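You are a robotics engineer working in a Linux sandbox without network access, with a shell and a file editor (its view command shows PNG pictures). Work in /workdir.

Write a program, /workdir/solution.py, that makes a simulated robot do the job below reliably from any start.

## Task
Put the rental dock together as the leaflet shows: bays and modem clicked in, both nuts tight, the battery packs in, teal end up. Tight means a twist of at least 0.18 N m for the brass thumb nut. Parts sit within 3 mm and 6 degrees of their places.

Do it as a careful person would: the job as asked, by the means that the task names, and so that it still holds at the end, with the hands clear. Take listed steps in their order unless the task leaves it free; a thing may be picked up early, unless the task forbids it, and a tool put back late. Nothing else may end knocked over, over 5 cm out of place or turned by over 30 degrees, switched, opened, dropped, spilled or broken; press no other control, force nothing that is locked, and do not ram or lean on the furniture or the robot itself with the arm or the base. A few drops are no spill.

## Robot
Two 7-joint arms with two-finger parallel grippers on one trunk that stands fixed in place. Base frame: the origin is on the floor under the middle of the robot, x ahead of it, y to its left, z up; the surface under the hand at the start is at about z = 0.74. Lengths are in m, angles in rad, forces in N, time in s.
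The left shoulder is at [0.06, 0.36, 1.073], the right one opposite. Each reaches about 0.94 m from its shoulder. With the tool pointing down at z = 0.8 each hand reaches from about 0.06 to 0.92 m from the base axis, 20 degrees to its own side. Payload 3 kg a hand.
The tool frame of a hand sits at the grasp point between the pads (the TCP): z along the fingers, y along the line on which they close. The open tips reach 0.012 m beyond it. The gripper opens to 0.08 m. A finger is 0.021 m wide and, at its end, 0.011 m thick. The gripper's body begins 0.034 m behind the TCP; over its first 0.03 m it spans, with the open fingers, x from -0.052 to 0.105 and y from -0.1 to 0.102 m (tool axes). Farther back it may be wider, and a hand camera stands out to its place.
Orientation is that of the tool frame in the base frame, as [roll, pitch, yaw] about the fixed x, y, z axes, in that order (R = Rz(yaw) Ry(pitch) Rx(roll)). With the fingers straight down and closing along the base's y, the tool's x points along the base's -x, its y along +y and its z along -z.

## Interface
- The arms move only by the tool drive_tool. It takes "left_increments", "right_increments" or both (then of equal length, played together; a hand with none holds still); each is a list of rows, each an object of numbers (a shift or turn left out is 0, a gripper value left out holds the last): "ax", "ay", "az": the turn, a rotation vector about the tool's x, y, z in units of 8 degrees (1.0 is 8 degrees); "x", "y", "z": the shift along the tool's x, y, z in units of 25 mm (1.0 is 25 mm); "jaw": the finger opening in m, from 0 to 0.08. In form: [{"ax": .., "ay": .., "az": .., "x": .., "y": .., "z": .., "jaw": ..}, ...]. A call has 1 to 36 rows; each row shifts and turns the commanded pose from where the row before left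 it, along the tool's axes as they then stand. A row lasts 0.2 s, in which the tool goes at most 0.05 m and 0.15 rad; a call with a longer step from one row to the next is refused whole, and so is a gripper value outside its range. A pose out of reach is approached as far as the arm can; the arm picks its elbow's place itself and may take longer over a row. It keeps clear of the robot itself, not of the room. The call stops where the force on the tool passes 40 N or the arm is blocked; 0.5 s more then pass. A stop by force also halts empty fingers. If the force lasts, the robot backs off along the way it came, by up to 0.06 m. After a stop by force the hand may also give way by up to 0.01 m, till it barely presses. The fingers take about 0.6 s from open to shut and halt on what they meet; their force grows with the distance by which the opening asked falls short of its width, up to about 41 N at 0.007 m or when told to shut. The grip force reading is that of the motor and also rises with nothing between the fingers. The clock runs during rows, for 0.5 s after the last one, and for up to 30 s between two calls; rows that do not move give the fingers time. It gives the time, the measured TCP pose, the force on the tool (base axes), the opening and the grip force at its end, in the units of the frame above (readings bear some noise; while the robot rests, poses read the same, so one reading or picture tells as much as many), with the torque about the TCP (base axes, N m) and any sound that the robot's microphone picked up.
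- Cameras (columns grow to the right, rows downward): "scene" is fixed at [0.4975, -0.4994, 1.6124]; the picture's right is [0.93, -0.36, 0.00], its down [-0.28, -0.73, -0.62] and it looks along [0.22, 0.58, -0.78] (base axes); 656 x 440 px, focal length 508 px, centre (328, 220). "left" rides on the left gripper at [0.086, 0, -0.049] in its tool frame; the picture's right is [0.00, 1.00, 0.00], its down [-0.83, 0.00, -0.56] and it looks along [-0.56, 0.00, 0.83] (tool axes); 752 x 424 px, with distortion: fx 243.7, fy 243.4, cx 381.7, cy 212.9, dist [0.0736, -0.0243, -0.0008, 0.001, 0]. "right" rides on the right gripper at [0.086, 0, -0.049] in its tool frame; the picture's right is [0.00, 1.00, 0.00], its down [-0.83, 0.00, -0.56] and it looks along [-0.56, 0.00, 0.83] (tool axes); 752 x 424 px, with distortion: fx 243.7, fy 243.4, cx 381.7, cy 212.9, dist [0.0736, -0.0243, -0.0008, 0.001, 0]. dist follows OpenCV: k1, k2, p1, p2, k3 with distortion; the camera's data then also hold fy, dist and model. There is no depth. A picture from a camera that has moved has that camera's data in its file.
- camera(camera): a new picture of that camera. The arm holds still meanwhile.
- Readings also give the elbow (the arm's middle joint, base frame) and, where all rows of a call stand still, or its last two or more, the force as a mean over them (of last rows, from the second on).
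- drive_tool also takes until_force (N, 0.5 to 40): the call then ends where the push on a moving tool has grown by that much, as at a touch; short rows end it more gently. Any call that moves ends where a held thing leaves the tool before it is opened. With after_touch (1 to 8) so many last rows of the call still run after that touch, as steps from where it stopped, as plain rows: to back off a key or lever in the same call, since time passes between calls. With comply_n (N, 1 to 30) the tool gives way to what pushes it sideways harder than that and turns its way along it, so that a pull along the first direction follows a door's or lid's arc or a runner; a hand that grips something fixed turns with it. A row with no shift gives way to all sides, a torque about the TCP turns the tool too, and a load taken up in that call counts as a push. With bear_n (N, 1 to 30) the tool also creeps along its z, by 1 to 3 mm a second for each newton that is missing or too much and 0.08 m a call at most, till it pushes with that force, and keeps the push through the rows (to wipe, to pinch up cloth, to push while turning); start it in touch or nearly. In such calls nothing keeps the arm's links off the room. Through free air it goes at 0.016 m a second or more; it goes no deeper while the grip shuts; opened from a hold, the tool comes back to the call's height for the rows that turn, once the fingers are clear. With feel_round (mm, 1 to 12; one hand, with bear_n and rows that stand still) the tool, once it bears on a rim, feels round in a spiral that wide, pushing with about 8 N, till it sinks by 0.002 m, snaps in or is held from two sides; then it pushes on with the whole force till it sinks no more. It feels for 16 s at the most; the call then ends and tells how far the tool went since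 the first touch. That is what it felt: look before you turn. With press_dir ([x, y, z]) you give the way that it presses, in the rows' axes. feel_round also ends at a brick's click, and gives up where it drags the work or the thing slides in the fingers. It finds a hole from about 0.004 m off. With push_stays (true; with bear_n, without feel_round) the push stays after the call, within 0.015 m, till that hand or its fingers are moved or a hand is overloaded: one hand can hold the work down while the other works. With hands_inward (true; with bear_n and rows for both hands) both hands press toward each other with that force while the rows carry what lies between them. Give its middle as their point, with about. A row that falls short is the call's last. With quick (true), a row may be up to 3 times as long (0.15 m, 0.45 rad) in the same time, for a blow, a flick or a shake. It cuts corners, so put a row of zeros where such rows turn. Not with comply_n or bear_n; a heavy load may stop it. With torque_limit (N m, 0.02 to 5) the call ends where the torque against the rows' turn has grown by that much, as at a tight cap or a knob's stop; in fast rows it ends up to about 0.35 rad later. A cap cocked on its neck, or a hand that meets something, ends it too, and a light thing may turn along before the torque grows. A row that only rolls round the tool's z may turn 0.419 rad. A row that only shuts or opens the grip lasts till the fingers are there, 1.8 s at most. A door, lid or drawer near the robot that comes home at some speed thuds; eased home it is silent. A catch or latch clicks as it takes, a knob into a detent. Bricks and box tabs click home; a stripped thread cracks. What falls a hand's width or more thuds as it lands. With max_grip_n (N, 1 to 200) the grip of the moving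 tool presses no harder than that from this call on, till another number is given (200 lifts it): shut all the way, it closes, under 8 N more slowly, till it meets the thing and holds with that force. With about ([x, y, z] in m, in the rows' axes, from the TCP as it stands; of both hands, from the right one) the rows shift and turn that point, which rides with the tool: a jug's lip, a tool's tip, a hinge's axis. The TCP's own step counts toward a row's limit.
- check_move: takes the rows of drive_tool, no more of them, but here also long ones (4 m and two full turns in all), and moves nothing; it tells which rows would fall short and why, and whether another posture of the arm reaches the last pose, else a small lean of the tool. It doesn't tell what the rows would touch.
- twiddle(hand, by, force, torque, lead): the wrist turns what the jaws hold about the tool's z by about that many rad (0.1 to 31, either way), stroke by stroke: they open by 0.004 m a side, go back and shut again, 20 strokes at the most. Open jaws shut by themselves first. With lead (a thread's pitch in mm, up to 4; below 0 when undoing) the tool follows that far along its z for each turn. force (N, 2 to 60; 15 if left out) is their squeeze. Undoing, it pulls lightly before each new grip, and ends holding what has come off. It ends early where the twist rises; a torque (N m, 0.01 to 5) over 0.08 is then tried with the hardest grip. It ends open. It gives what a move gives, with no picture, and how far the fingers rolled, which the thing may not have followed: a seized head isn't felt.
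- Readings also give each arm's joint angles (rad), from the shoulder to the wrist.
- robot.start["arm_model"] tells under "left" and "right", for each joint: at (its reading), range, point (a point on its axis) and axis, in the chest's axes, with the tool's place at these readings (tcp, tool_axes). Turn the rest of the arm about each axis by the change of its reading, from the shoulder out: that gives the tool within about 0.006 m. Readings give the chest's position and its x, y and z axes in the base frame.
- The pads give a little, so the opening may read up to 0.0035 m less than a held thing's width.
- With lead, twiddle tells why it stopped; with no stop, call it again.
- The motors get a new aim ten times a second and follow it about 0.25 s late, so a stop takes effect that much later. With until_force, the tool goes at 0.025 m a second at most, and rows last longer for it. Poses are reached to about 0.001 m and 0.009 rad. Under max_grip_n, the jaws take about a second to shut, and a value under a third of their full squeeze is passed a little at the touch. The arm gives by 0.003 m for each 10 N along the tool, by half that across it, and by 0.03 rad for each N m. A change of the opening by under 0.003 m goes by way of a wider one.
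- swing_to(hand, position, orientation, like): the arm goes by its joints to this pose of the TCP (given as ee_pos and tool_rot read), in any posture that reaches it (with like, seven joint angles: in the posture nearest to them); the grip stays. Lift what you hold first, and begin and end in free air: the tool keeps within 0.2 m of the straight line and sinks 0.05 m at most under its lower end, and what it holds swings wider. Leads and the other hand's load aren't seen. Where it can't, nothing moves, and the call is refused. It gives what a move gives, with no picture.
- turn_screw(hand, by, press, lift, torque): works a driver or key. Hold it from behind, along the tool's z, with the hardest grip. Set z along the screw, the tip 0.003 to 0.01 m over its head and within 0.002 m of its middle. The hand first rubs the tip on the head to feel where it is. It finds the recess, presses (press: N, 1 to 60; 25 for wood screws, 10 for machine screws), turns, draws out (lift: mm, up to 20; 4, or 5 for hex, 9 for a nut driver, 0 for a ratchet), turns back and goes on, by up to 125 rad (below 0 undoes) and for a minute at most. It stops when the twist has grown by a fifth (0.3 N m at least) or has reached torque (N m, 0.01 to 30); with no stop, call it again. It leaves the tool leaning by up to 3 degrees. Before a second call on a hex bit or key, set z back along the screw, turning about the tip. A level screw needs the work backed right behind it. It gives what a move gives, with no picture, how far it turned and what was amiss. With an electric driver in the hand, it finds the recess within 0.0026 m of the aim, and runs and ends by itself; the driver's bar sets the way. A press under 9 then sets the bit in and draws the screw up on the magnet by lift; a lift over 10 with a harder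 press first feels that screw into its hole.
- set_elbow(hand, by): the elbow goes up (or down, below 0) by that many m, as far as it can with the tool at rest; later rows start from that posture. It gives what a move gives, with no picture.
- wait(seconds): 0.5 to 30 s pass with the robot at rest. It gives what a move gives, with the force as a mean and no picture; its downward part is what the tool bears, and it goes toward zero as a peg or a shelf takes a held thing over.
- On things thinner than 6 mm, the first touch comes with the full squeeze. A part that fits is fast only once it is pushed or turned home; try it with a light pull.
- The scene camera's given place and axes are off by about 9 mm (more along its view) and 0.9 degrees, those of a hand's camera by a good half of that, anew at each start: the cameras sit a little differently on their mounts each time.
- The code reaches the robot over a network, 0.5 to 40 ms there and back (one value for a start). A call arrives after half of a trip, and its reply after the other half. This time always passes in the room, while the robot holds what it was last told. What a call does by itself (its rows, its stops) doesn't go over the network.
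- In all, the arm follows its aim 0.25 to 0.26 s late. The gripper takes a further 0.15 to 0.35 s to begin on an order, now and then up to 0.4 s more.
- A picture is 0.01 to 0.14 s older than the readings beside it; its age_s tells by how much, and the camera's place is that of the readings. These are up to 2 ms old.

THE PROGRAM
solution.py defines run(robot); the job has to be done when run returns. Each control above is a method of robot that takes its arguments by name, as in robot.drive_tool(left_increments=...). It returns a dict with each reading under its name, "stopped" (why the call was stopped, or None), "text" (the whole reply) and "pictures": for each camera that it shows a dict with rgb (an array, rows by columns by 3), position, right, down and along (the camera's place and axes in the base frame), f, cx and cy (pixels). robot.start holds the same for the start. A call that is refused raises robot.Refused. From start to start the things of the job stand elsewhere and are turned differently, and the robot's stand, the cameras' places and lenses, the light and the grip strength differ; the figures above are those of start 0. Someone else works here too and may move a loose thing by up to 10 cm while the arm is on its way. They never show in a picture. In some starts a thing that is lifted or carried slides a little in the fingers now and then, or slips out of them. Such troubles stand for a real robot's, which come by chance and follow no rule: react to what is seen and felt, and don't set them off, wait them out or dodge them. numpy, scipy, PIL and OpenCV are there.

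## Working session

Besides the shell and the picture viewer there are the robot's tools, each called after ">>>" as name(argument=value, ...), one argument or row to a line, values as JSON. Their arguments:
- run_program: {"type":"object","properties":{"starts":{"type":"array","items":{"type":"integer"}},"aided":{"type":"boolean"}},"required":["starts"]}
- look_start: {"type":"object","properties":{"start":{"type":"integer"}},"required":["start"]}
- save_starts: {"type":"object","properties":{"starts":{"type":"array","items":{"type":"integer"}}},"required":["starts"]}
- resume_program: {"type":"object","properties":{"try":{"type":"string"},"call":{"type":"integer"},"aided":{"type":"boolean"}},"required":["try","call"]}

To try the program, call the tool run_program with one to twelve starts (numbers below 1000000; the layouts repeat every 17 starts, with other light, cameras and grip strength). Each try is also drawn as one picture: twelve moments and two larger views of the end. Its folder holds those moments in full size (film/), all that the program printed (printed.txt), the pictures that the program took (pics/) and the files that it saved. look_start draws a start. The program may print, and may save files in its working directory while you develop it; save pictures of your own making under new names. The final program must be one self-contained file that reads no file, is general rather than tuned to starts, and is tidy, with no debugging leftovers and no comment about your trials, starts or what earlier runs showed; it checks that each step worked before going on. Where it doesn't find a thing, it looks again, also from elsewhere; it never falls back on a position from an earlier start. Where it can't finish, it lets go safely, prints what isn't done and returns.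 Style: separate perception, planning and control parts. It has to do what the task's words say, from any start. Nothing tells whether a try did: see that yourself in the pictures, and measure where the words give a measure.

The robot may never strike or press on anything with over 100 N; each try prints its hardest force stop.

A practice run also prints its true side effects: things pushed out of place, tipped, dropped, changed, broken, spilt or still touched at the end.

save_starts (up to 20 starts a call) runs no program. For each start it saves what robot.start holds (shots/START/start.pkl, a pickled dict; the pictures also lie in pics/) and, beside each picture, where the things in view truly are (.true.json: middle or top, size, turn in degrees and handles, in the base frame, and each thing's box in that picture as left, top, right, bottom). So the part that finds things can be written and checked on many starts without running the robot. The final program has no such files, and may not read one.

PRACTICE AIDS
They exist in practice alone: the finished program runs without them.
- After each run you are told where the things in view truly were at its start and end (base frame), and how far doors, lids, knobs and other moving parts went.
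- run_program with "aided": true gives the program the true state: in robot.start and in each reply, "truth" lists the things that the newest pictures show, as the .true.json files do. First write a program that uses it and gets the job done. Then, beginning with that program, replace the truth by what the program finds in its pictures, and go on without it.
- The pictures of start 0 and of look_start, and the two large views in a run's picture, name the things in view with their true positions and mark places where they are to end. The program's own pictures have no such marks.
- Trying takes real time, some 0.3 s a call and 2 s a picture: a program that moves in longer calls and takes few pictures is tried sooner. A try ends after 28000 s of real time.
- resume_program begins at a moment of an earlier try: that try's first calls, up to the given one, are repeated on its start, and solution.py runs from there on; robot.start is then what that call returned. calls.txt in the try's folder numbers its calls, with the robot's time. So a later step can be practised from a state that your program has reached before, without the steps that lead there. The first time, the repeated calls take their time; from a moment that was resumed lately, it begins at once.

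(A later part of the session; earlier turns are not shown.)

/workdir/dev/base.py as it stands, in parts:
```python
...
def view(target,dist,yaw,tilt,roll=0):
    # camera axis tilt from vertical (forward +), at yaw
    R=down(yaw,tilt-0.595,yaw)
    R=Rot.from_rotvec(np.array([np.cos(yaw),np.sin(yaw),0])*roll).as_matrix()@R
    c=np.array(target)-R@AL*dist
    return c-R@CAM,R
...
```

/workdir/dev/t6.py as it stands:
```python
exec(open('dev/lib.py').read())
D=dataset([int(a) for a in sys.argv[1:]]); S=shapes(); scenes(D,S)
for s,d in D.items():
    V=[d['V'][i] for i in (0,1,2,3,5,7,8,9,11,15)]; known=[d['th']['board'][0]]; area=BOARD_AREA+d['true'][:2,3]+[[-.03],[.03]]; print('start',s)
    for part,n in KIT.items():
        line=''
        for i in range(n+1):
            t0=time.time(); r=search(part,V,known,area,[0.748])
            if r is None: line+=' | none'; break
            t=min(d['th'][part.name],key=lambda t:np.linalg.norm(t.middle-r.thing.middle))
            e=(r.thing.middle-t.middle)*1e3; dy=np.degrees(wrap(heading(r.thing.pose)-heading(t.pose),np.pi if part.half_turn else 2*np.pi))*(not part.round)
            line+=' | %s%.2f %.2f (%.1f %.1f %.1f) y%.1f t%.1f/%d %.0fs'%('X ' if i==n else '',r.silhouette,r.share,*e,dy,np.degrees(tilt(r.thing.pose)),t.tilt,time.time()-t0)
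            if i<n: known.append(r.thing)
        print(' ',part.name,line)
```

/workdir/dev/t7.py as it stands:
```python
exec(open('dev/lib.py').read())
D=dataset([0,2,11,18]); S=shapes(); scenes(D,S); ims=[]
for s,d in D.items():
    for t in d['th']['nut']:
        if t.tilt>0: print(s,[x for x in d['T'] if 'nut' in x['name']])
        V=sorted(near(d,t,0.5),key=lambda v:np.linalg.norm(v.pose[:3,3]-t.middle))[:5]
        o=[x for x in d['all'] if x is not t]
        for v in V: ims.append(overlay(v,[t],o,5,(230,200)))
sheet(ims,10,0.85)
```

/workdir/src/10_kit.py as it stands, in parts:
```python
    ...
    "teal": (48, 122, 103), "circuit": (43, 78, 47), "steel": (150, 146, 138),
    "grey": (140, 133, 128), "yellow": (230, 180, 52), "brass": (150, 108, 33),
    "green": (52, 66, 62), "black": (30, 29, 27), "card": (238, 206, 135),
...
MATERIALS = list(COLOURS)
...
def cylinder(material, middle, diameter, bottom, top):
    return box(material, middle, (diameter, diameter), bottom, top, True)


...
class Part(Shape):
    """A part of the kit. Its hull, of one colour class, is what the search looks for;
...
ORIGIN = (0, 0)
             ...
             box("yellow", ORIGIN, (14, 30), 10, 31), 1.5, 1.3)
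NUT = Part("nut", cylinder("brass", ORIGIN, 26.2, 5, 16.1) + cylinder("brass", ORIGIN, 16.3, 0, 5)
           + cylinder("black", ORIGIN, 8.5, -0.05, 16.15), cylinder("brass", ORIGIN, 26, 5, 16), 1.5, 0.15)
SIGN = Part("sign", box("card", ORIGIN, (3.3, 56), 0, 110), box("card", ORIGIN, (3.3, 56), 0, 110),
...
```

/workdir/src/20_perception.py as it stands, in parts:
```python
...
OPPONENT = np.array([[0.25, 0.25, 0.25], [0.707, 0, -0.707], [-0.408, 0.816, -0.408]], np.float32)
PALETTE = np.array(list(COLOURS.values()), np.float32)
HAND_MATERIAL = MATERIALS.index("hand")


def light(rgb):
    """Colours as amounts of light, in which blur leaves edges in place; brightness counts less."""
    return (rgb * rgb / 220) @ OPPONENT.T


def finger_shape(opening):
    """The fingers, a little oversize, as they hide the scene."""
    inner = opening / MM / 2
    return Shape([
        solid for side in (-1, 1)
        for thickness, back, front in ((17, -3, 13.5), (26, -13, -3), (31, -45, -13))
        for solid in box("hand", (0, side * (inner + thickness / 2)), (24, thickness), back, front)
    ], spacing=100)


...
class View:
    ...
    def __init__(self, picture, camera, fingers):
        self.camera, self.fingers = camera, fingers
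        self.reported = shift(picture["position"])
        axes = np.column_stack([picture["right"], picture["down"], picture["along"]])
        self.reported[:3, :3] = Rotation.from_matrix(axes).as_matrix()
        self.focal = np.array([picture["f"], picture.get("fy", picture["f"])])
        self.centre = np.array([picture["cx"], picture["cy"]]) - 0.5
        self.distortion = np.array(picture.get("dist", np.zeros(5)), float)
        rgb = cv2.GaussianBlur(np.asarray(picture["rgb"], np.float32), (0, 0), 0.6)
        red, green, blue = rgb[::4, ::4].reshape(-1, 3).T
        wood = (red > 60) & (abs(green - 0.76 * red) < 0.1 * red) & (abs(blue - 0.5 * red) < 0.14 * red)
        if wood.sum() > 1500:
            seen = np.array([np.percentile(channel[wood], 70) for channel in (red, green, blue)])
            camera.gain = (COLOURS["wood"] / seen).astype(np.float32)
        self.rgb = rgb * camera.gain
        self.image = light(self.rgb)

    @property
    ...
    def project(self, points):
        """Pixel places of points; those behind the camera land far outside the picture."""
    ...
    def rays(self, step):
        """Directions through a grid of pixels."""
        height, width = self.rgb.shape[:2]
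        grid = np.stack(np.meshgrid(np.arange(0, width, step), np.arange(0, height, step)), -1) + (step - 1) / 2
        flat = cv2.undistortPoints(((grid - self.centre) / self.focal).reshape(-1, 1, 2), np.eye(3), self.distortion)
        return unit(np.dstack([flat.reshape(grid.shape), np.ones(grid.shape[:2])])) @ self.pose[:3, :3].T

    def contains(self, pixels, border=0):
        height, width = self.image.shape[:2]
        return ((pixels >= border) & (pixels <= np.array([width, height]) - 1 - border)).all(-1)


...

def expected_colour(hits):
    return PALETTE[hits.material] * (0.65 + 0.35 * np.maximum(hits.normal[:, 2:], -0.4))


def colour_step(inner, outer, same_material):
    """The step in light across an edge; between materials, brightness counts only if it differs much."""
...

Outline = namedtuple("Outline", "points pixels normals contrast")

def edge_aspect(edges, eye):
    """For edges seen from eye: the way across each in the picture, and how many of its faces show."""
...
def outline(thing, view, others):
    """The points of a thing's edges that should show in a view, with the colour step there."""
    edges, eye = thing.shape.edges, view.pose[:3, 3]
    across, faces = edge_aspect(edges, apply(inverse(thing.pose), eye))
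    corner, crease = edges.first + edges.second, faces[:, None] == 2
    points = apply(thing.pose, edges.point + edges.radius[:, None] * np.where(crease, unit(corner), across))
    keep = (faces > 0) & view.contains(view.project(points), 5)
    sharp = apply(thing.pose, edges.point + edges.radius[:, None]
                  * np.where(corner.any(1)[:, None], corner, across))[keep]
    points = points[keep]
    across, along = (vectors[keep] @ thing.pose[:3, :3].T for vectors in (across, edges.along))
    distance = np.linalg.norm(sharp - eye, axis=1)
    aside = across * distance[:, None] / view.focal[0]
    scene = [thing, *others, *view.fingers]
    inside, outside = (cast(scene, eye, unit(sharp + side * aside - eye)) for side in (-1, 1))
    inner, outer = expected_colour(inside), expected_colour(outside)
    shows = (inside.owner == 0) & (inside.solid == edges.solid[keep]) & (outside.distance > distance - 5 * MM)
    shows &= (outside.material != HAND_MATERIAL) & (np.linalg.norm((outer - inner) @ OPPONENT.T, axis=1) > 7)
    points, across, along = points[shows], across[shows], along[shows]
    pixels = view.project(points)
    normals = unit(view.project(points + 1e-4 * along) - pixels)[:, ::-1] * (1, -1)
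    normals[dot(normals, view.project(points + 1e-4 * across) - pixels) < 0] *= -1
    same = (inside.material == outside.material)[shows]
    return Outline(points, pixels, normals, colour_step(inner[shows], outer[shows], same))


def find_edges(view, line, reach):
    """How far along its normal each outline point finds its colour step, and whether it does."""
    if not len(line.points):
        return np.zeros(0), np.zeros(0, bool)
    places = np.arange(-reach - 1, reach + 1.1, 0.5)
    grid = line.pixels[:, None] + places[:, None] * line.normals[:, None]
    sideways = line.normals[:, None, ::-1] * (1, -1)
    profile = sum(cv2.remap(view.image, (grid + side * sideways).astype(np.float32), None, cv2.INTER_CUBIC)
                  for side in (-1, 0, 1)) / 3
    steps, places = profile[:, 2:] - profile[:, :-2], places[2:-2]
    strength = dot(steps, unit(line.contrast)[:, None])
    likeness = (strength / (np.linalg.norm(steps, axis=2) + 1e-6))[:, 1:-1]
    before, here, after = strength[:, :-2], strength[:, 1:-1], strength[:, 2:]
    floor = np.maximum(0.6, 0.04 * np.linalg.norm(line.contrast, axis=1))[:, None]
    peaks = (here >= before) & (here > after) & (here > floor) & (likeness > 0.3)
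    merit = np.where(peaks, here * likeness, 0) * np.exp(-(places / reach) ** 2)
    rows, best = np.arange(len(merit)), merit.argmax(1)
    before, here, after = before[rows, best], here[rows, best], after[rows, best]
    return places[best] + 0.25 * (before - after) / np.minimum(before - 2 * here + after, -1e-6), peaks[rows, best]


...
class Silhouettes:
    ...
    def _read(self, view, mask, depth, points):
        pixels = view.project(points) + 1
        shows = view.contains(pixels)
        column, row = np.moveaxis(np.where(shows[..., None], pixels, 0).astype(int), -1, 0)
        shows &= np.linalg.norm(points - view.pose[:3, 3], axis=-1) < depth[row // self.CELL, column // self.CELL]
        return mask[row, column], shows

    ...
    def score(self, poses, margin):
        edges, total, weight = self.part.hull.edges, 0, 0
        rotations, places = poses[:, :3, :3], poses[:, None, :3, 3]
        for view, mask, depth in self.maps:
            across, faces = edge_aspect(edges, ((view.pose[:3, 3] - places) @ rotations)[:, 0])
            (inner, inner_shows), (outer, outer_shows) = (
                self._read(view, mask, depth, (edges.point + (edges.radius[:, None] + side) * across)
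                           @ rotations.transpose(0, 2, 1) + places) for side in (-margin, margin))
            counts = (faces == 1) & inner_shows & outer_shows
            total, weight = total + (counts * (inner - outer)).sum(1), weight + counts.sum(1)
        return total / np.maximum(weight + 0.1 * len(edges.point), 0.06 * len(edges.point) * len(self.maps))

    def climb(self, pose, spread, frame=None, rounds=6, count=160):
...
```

View /workdir/tmp/a.png

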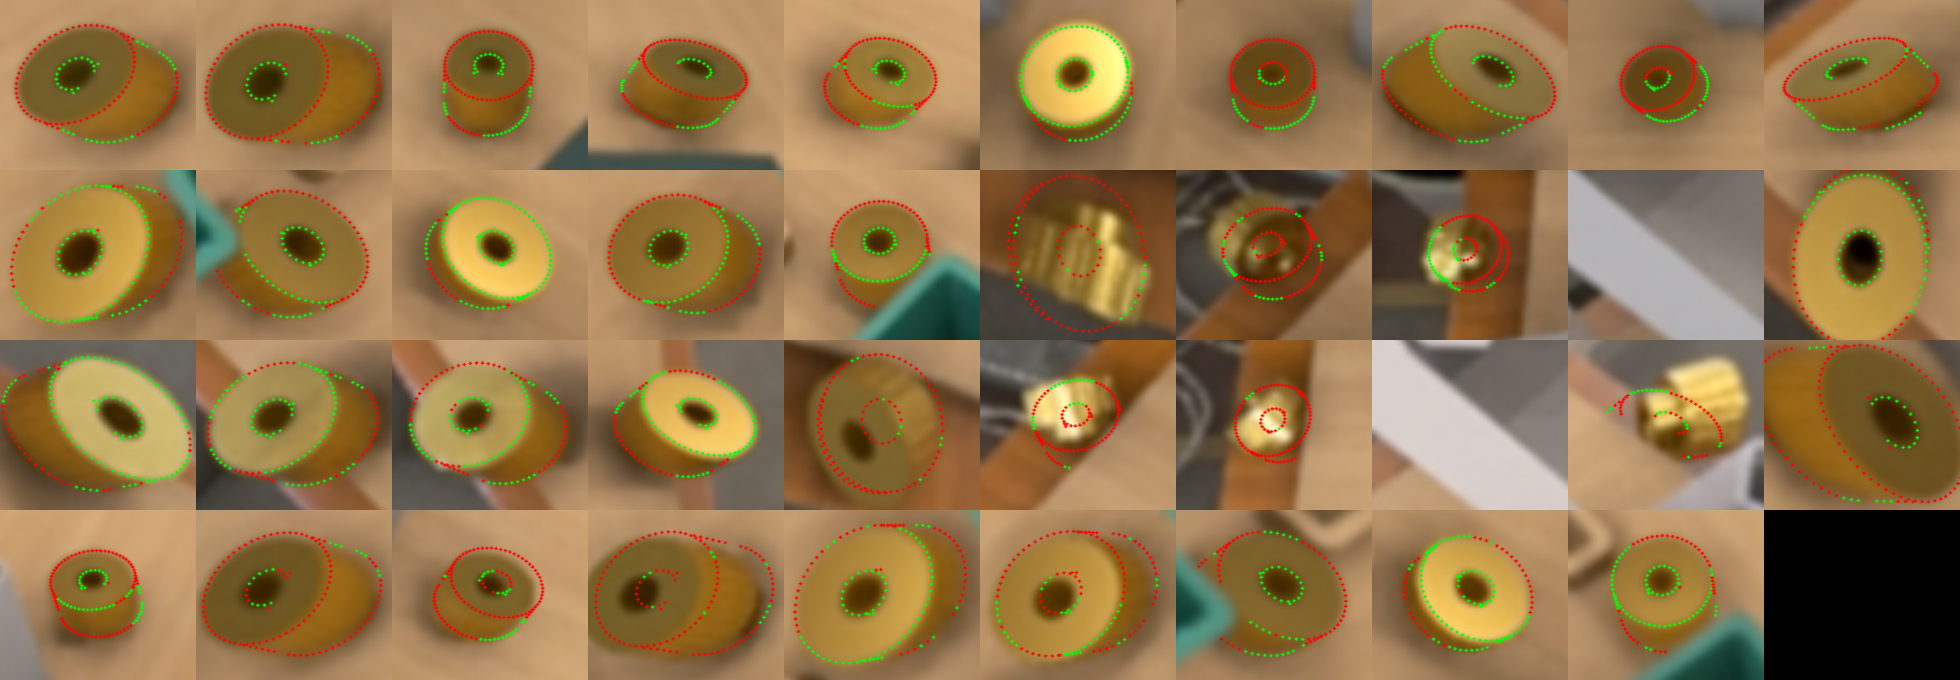

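```bash
cd /workdir && python - <<'EOF'
s=open('src/20_perception.py').read()
a=s.index('def light('); b=s.index('def finger_shape')
s=s[:a]+'''def tone(rgb):
    """Brightness and two colour ratios, all as logarithms."""
    return np.log(np.maximum(rgb, 0) + 6) @ OPPONENT.T


'''+s[b:]
s=s.replace('        self.image = light(self.rgb)\n','').replace('self.image.shape','self.rgb.shape')
a=s.index('def expected_colour'); b=s.index('Outline = namedtuple')
s=s[:a]+'''def tone_step(inside, outside):
    """The change of tone across edges; between materials, brightness counts only if it differs much."""
    inner, outer = (tone(PALETTE[hits.material] * (0.65 + 0.35 * np.maximum(hits.normal[:, 2:], -0.4)))
                    for hits in (inside, outside))
    step = outer - inner
    step[:, 0] *= np.where(inside.material == outside.material, 1, np.clip(2.5 * abs(step[:, 0]) - 0.9, 0, 1))
    return step


'''+s[b:]
s=s.replace('''    inner, outer = expected_colour(inside), expected_colour(outside)
''','''    contrast = tone_step(inside, outside)
''').replace('(np.linalg.norm((outer - inner) @ OPPONENT.T, axis=1) > 7)','(np.linalg.norm(contrast, axis=1) > 0.08)')
s=s.replace('''    same = (inside.material == outside.material)[shows]
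    return Outline(points, pixels, normals, colour_step(inner[shows], outer[shows], same))''','''    return Outline(points, pixels, normals, contrast[shows])''')
a=s.index('    places = np.arange(-reach - 1'); b=s.index('    rows, best = ')
s=s[:a]+'''    places = np.arange(-reach - 1.5, reach + 1.6, 0.5)
    grid = line.pixels[:, None] + places[:, None] * line.normals[:, None]
    sideways = line.normals[:, None, ::-1] * (1, -1)
    profile = sum(cv2.remap(view.rgb, (grid + side * sideways).astype(np.float32), None, cv2.INTER_CUBIC)
                  for side in (-1, 0, 1)) / 3
    light, tones, places = profile ** 2 @ OPPONENT.T, tone(profile), places[3:-3]
    strength = np.linalg.norm(light[:, 3:-1] - light[:, 1:-3], axis=2)
    before, here, after = strength[:, :-2], strength[:, 1:-1], strength[:, 2:]
    contrast = line.contrast[:, None]
    evidence = dot(tones[:, 6:] - tones[:, :-6], contrast) / dot(contrast, contrast)
    peaks = (here >= before) & (here > after) & (evidence > 0.2)
    merit = np.where(peaks, np.minimum(evidence, 0.8) * np.sqrt(here), 0) * np.exp(-(places / reach) ** 2)
'''+s[b:]
s=s.replace('''            across, faces = edge_aspect(edges, ((view.pose[:3, 3] - places) @ rotations)[:, 0])
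            (inner, inner_shows), (outer, outer_shows) = (
                self._read(view, mask, depth, (edges.point + (edges.radius[:, None] + side) * across)
                           @ rotations.transpose(0, 2, 1) + places) for side in (-margin, margin))
            counts = (faces == 1) & inner_shows & outer_shows
            total, weight = total + (counts * (inner - outer)).sum(1), weight + counts.sum(1)
        return total / np.maximum(weight + 0.1 * len(edges.point), 0.06 * len(edges.point) * len(self.maps))
''','''            eyes = ((view.pose[:3, 3] - places) @ rotations)[:, 0]
            distance = np.linalg.norm(eyes - self.part.hull.middle, axis=1)
            across, faces = edge_aspect(edges, eyes)
            pose, edge = np.nonzero((faces == 1) & (distance < FARTHEST)[:, None])
            points, across = (np.einsum("nij,nj->ni", rotations[pose], vectors)
                              for vectors in (edges.point[edge], across[pose, edge]))
            points += places[pose, 0] + edges.radius[edge, None] * across
            aside = across * np.maximum(margin, 2 * distance[pose, None] / view.focal[0])
            (inner, inner_shows), (outer, outer_shows) = (self._read(view, mask, depth, points + side * aside)
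                                                          for side in (-1, 1))
            counts = (inner_shows & outer_shows) * np.minimum(0.3 / distance[pose], 1.3) ** 2
            total += np.bincount(pose, counts * (inner - outer), len(poses))
            weight += np.bincount(pose, counts, len(poses))
        return total / np.maximum(weight + 1, len(edges.point) * (0.12 + 0.04 * len(self.maps)))
''').replace('edges, total, weight = self.part.hull.edges, 0, 0','edges, total, weight = self.part.hull.edges, np.zeros(len(poses)), np.zeros(len(poses))')
s=s.replace('HAND_MATERIAL = MATERIALS.index("hand")','HAND_MATERIAL = MATERIALS.index("hand")\nFARTHEST = 0.55  # pictures from farther away than this tell too little')
s=s.replace('    keep = (faces > 0) & view.contains(view.project(points), 5)','    keep = (faces > 0) & view.contains(view.project(points), 5) & (np.linalg.norm(points - eye, axis=1) < FARTHEST)')
open('src/20_perception.py','w').write(s)
s=open('src/10_kit.py').read()
s=s.replace('"brass": (150, 108, 33),','"brass": (140, 106, 40), "knurl": (190, 120, 26),')
s=s.replace('''NUT = Part("nut", cylinder("brass", ORIGIN, 26.2, 5, 16.1) + cylinder("brass", ORIGIN, 16.3, 0, 5)
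           + cylinder("black", ORIGIN, 8.5, -0.05, 16.15),''','''NUT = Part("nut", cylinder("knurl", ORIGIN, 26.2, 5, 16) + cylinder("brass", ORIGIN, 26.1, 4.95, 16.05)
           + cylinder("brass", ORIGIN, 16.3, 0, 5) + cylinder("black", ORIGIN, 8.5, -0.05, 16.1),''')
open('src/10_kit.py','w').write(s)
s=open('src/20_perception.py').read()
s=s.replace("(inside.solid == edges.solid[keep]) & (outside.distance > distance - 5 * MM)","(outside.distance > distance - 5 * MM) & (inside.solid == edges.solid[keep])")
open('src/20_perception.py','w').write(s)
EOF
python dev/t7.py >/dev/null; export OMP_NUM_THREADS=1; python dev/t6.py 0 2 > tmp/o1 & python dev/t6.py 11 18 > tmp/o2; wait; cat tmp/o1 tmp/o2
```

```text
start 0
  case  | 0.73 0.75 (0.0 0.0 0.2) y0.1 t0.2/0 7s | none
  cover  | 0.83 0.84 (-0.1 0.1 0.4) y0.1 t0.1/0 6s | none
  pack  | 0.68 0.28 (0.2 -2.5 -5.0) y0.2 t178.5/0 7s | 0.64 0.53 (0.2 -1.4 0.1) y0.5 t1.8/0 7s | 0.60 0.25 (4.0 -4.4 -10.9) y17.1 t174.3/0 7s | X 0.45 0.11 (108.2 -122.6 -4.8) y-4.7 t173.8/0 7s
  sign  | 0.96 0.87 (-0.2 0.5 0.8) y0.9 t0.2/0 3s | none
  bay  | 0.99 0.78 (-0.3 -0.1 0.4) y-0.1 t0.4/0 7s | 0.93 0.79 (-0.0 0.0 -0.1) y-0.2 t0.4/0 7s | 0.80 0.88 (-0.4 0.1 0.6) y0.1 t0.5/0 6s | X 0.44 0.28 (-102.1 -509.7 -6.2) y66.2 t167.7/0 6s
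  modem  | 0.88 0.46 (194.6 419.6 -15.4) y-26.0 t84.1/0 4s | X 0.93 0.55 (325.8 242.2 -12.3) y61.1 t77.1/0 4s
  nut  | 0.98 0.67 (0.3 0.1 0.3) y0.0 t0.7/0 3s | 0.97 0.63 (-0.6 -0.5 0.4) y0.0 t2.7/0 3s | X 0.80 0.71 (-0.4 -1.0 -0.6) y0.0 t12.6/0 3s
start 2
  case  | 0.72 0.71 (-0.0 -0.1 -0.2) y0.0 t0.1/0 6s | none
  cover  | 0.87 0.40 (1.8 1.4 -8.0) y0.1 t4.1/4 4s | X 0.82 0.82 (0.4 -0.0 9.0) y0.1 t4.5/4 4s
  pack  | 0.73 0.52 (-0.3 -1.1 -0.6) y-0.3 t1.2/0 6s | 0.78 0.79 (0.6 -2.2 -1.8) y0.2 t1.1/0 6s | 0.79 0.52 (-1.7 0.2 -2.5) y-0.2 t178.5/0 6s | X 0.66 0.15 (18.4 -124.4 -34.9) y-79.6 t90.6/0 6s
  sign  | 0.96 0.91 (-1.9 1.5 1.6) y0.9 t1.1/0 3s | none
  bay  | 0.98 0.88 (-0.2 0.1 0.0) y-0.7 t0.4/0 6s | 0.94 0.78 (-0.3 0.2 -0.2) y0.1 t0.4/0 6s | 0.88 0.80 (0.2 0.1 -0.4) y-0.0 t0.8/0 6s | X 0.46 0.37 (-346.2 -332.9 -9.8) y-12.9 t175.7/0 6s
  modem  | 0.99 0.86 (-0.4 0.2 -1.1) y0.2 t0.8/0 4s | X 0.83 0.39 (180.8 21.5 -12.2) y42.0 t79.8/0 4s
  nut  | 0.98 0.68 (-0.1 0.1 -0.1) y-0.0 t0.8/0 3s | 0.94 0.68 (0.1 -1.0 -2.4) y-0.0 t10.9/0 3s | X 0.91 0.70 (-0.5 -0.1 0.3) y-0.0 t1.3/0 3s
start 11
  case  | 0.72 0.74 (0.0 0.0 -0.4) y0.0 t0.1/0 7s | X 0.30 0.07 (-94.2 -313.6 2.9) y-90.0 t2.2/0 4s
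  cover  | 0.89 0.85 (0.0 0.1 -0.4) y-0.1 t0.1/0 6s | none
  pack  | 0.81 0.52 (0.4 -1.6 -1.0) y0.2 t1.5/0 8s | 0.76 0.78 (0.1 -2.2 -0.8) y0.1 t1.8/0 6s | 0.60 0.18 (-24.6 21.1 8.2) y-85.7 t174.7/0 6s | X 0.47 0.18 (-120.0 450.8 -36.8) y54.0 t91.7/0 6s
  sign  | 0.96 0.90 (0.3 -0.3 -0.1) y-179.4 t1.1/0 4s | X 0.36 0.12 (-165.3 23.2 -6.9) y-112.0 t5.2/0 2s
  bay  | 0.92 0.75 (-0.2 0.0 -0.3) y-0.5 t0.6/0 8s | 0.90 0.75 (0.1 0.1 -0.8) y0.2 t0.6/0 7s | 0.88 0.79 (-0.0 0.0 -0.5) y0.4 t0.8/0 6s | X 0.44 0.57 (-157.1 -333.1 2.9) y-10.1 t88.8/0 6s
  modem  | 0.99 0.93 (-0.2 0.4 -0.8) y-0.0 t1.3/0 4s | X 0.83 0.37 (-17.6 -57.3 -12.2) y73.2 t89.9/0 3s
  nut  | 0.94 0.71 (-0.1 0.1 -0.5) y-0.0 t0.6/0 3s | 0.94 0.45 (-1.9 -1.2 -2.4) y-0.0 t29.5/0 3s | X 0.94 0.50 (-1.7 -1.4 -2.0) y-0.0 t25.7/0 3s
start 18
  case  | 0.71 0.69 (-0.0 0.1 -0.4) y0.2 t0.0/0 6s | X 0.30 0.07 (-88.9 -314.2 -3.5) y-90.1 t3.4/0 3s
  cover  | 0.72 0.38 (3.4 2.6 -7.8) y-1.2 t4.2/5 4s | X 0.62 0.17 (6.1 86.6 -0.8) y175.3 t5.1/5 5s
  pack  | 0.72 0.46 (1.4 -1.2 -5.9) y1.0 t178.4/0 6s | 0.74 0.55 (0.1 -0.5 0.1) y0.1 t0.3/0 6s | 0.68 0.15 (1.9 -7.8 -4.0) y26.5 t172.0/0 6s | X 0.49 0.08 (62.4 -121.0 -36.4) y45.7 t93.2/0 6s
  sign  | 0.96 0.80 (-2.1 3.1 2.7) y1.5 t1.0/0 3s | X 0.53 0.25 (-186.5 35.1 -2.1) y-89.1 t4.1/0 2s
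  bay  | 0.87 0.77 (-1.3 0.1 -0.0) y-0.3 t0.9/0 6s | 0.87 0.84 (-0.8 0.4 -0.2) y-0.1 t0.2/0 6s | 0.85 0.70 (-1.6 1.0 -0.8) y-0.5 t0.6/0 7s | X 0.53 0.22 (119.9 -159.5 -9.6) y6.5 t6.0/0 7s
  modem  | 0.96 0.80 (-0.9 0.8 -0.5) y2.1 t2.6/0 4s | X 0.89 0.42 (34.8 -89.4 -12.5) y-63.0 t94.1/0 4s
  nut  | 0.98 0.64 (-0.9 0.4 -0.3) y-0.0 t0.9/0 3s | 0.93 0.61 (-0.5 0.6 -0.5) y0.0 t1.4/0 3s | X 0.88 0.46 (-0.2 3.3 1.0) y-0.0 t95.0/0 3s
```

View /workdir/tmp/a.png

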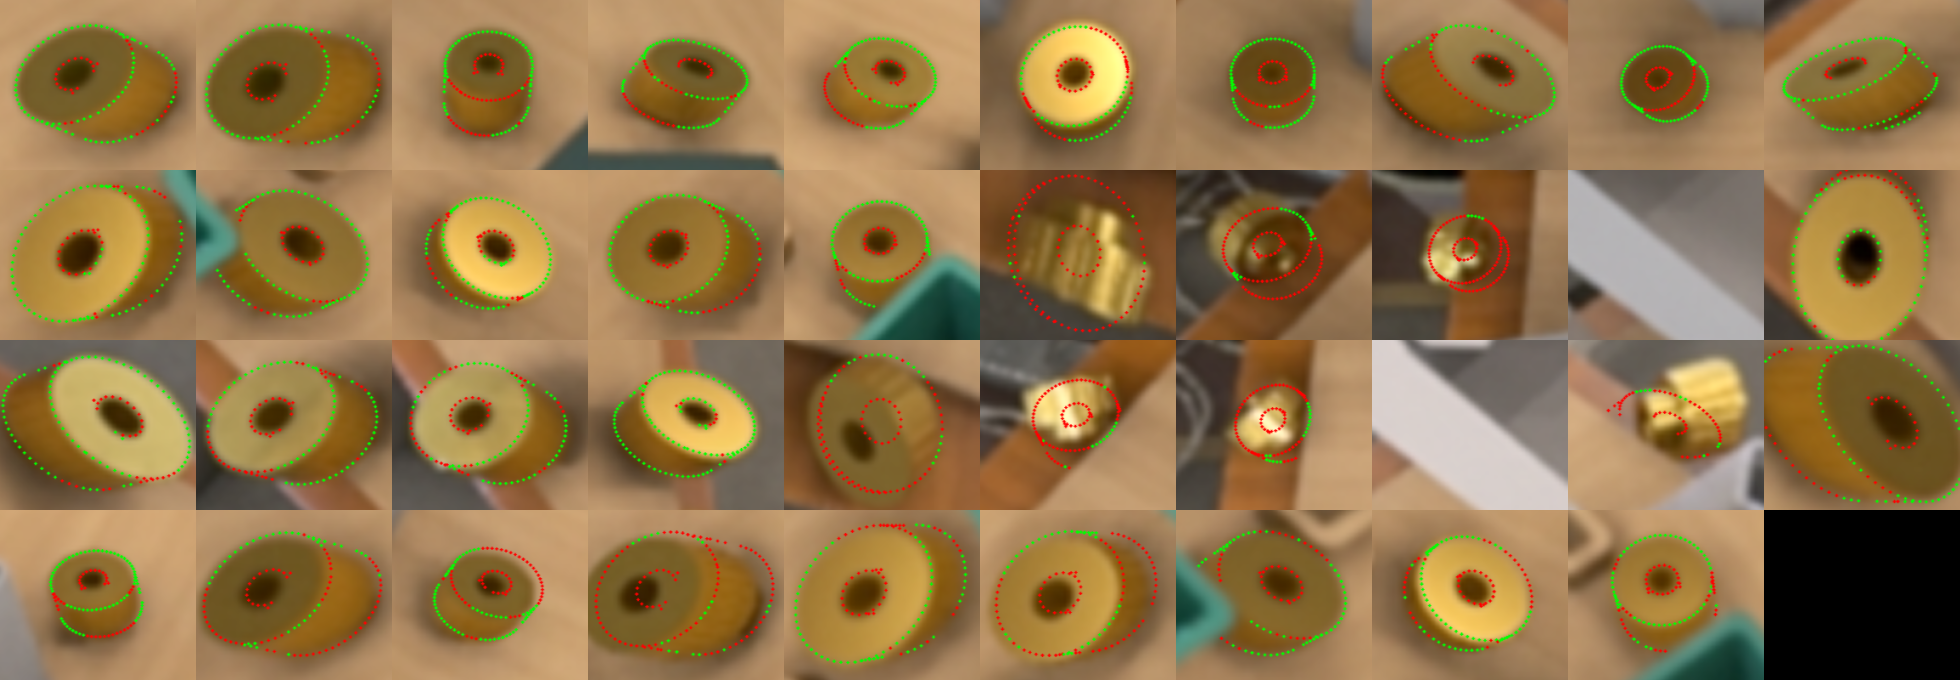

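```bash
cd /workdir && grep -l torque_limit dev/e*.py; cat dev/e14.py | head -60; grep -h "stopped\|heard" -r runs/015_start0/printed.txt | head -3; tail -12 runs/015_start0/printed.txt | cut -c1-330; cat runs/020_start4/printed.txt | cut -c1-250 | head; cat dev/e17.py | grep -n -A6 check_move | head -30
```

```text
dev/e14.py
def tn(b,h,tag):
    print('##',tag,[(t['name'][-4:],t['centre'],t['yaw'],t['tilt'],t['foot_top_z']) for n in ('nut','case') for t in truth(b.last,n) if t['centre'][0]<0.7],b.last[h+'_ee_pos'],b.last[h+'_tool_rot'],b.last[h+'_wrist_force'],b.last[h+'_ft_torque'],b.last[h+'_width'],b.last['clock'],(b.last['stopped'] or '')[:90],[l for l in b.last['text'].split('\n') if 'heard' in l])
def run(robot):
    b=Bot(robot)
    h='left'
    b.pic(h); tn(b,h,'start'); print(b.last['left_joint angles'])
    u=np.radians(8)
    S=1.2
    lead=1.25e-3*S/(2*np.pi)
    for i in range(45):
        if i==0: rows=[]
        else: rows=[dict(jaw=0.034)]+[dict(az=-S/3/u)]*3+[dict(jaw=0.0)]
        if rows: b.drive(h,rows)
        b.drive(h,[dict(az=S/8/u,z=lead/8/0.025)]*8,torque_limit=0.08); tn(b,h,'stroke %d'%i)
        if b.last['stopped']: break
    for i in range(25):
        b.drive(h,[dict(az=0.04/u)]); tn(b,h,'fine %d'%i)
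        if 'heard' in b.last['text']: break
    b.jaw(h,0.04); tn(b,h,'open'); b.pic(h)
move left [0.6356 0.1564 0.8084] err [ 0.5 -0.7 14.4] [0.38 0.   0.03] stopped in row 16 (left hand): the force on the tool changed by as much as was asked F [0.2, -0.5, -3.6] w 0.0249 t 210.4 
PRESS off 0.0154 left [0.6361 0.1557 0.8228] [3.135, 0.0, -3.141] stopped in row 16 (left hand): the force on the tool changed by as much as was asked F [0.2, -0.5, -3.6] T [-0.02, 0.04, 0.0] w 0.0249 41.0 t 210.4 []
## twiddle left [0.6346 0.1557 0.8202] [3.134, -0.005, 2.002] the twist at the wrist rose to the torque asked for F [-0.2, 0.1, 0.5] T [-0.02, 0.02, 0.0] w 0.0374 0.1 t 398.3 ['fingers rolled: 6.353', 'strokes: 6', 'stopped: the twist at the wrist rose to the torque asked for']
## lift [(' nut', [0.88, 0.21, 0.756], -151.0, 0, [0.748, 0.764]), (' nut', [0.753, 0.388, 0.855], 79.0, 0, [0.847, 0.863]), ('over', [0.652, 0.06, 0.807], -90.0, 0, [0.794, 0.82]), ('case', [0.651, 0.06, 0.783], -90.0, 0, [0.748, 0.819])]
## above [(' nut', [0.88, 0.21, 0.756], -151.0, 0, [0.748, 0.764]), (' nut', [0.635, 0.156, 0.831], 79.0, 0, [0.823, 0.839]), ('over', [0.652, 0.06, 0.807], -90.0, 0, [0.794, 0.82]), ('case', [0.651, 0.06, 0.783], -90.0, 0, [0.748, 0.819])]
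move left [0.6356 0.1564 0.8084] err [ 0.5 -0.7 14.4] [0.38 0.   0.03] stopped in row 16 (left hand): the force on the tool changed by as much as was asked F [0.2, -0.5, -3.6] w 0.0249 t 210.4 
PRESS off 0.0154 left [0.6361 0.1557 0.8228] [3.135, 0.0, -3.141] stopped in row 16 (left hand): the force on the tool changed by as much as was asked F [0.2, -0.5, -3.6] T [-0.02, 0.04, 0.0] w 0.0249 41.0 t 210.4 []
## pressed [(' nut', [0.88, 0.21, 0.756], -151.0, 0, [0.748, 0.764]), (' nut', [0.636, 0.156, 0.815], 78.0, 0, [0.807, 0.823]), ('over', [0.652, 0.06, 0.807], -90.0, 0, [0.794, 0.82]), ('case', [0.651, 0.061, 0.783], -90.0, 0, [0.748, 0.819])]
## twiddle left [0.6354 0.1557 0.8241] [-3.133, 0.003, -1.079]  F [-0.6, -0.5, -1.0] T [-0.03, 0.01, -0.02] w 0.0386 0.1 t 277.7 ['fingers rolled: 19.897', 'strokes: 7']
## tw [(' nut', [0.88, 0.21, 0.756], -151.0, 0, [0.748, 0.764]), (' nut', [0.635, 0.156, 0.812], 7.0, 0, [0.804, 0.82]), ('over', [0.651, 0.06, 0.807], -90.0, 0, [0.794, 0.82]), ('case', [0.651, 0.061, 0.783], -90.0, 0, [0.748, 0.819])]
## twiddle left [0.6355 0.1556 0.8215] [-3.123, -0.002, -1.097]  F [-0.5, 0.9, 0.0] T [-0.01, -0.02, 0.0] w 0.0377 0.0 t 342.9 ['fingers rolled: 15.708', 'strokes: 6']
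## tw [(' nut', [0.88, 0.21, 0.756], -151.0, 0, [0.748, 0.764]), (' nut', [0.636, 0.156, 0.809], -175.0, 0, [0.801, 0.817]), ('over', [0.651, 0.06, 0.807], -90.0, 0, [0.794, 0.82]), ('case', [0.651, 0.061, 0.783], -90.0, 0, [0.748, 0.819])]
## twiddle left [0.6346 0.1557 0.8202] [3.134, -0.005, 2.002] the twist at the wrist rose to the torque asked for F [-0.2, 0.1, 0.5] T [-0.02, 0.02, 0.0] w 0.0374 0.1 t 398.3 ['fingers rolled: 6.353', 'strokes: 6', 'stopped: the twist at the wrist rose to the torque asked for']
## tw [(' nut', [0.88, 0.21, 0.756], -151.0, 0, [0.748, 0.764]), (' nut', [0.635, 0.156, 0.808], -178.0, 0, [0.8, 0.816]), ('over', [0.651, 0.06, 0.807], -90.0, 0, [0.794, 0.82]), ('case', [0.65, 0.061, 0.783], -90.0, 0, [0.748, 0.819])]
## end [(' nut', [0.88, 0.21, 0.756], -151.0, 0, [0.748, 0.764]), (' nut', [0.635, 0.156, 0.808], -178.0, 0, [0.8, 0.816]), ('over', [0.651, 0.06, 0.807], -90.0, 0, [0.794, 0.82]), ('case', [0.65, 0.061, 0.783], -90.0, 0, [0.748, 0.819])]
PROBLEM right [ 0.3789 -0.4967  1.0757] [-3.141, 0.0, 3.141]  F [-0.1, -1.1, 0.6] T [-0.01, -0.01, -0.03] w 0.0799 0.1 t 2.8 []
PROBLEM left [0.386  0.501  1.0778] [-3.138, 0.004, 3.138]  F [0.3, 0.0, -0.4] T [-0.01, -0.03, 0.02] w 0.0802 0.0 t 25.5 []
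PROBLEM right [ 0.6596 -0.203   1.0558] [3.14, -0.25, 3.142]  F [-0.5, 0.7, -0.1] T [0.0, 0.01, -0.03] w 0.0799 0.1 t 28.8 []
PROBLEM right [ 0.6701 -0.1071  0.9303] [-3.14, -0.293, 2.437]  F [0.2, 0.1, 0.0] T [0.02, 0.0, 0.03] w 0.0799 0.0 t 32.6 []
PROBLEM right [ 0.6205 -0.0925  0.9227] [3.137, 0.152, -3.141]  F [0.6, -0.2, -0.6] T [0.03, 0.02, 0.01] w 0.0799 0.1 t 34.8 []
PROBLEM right [ 0.5468 -0.3508  1.0447] [3.138, 0.005, -3.141]  F [1.2, 0.3, 0.1] T [-0.02, 0.01, 0.02] w 0.0799 0.0 t 47.4 []
PROBLEM right [ 0.3812 -0.4999  1.0845] [3.134, 0.002, 3.14]  F [0.7, -0.9, -0.2] T [-0.01, 0.02, 0.03] w 0.0799 0.0 t 49.1 []
12:    r=b.r.check_move(**{h+'_increments':[{k:float(v) for k,v in r.items()} for r in rows]})
13-    return r,time.time()-t
14-def run(robot):
15-    b=Bot(robot)
16-    b.move('left',[0.4,0.5,1.05],down())
17-    h='right'
18-    r,t=chk(b,h,np.array([0.9,-0.3,0.852]),down(np.pi/2),[(np.array([0.86,-0.3,0.95]),down(np.pi/2))]); print(r,t)
```

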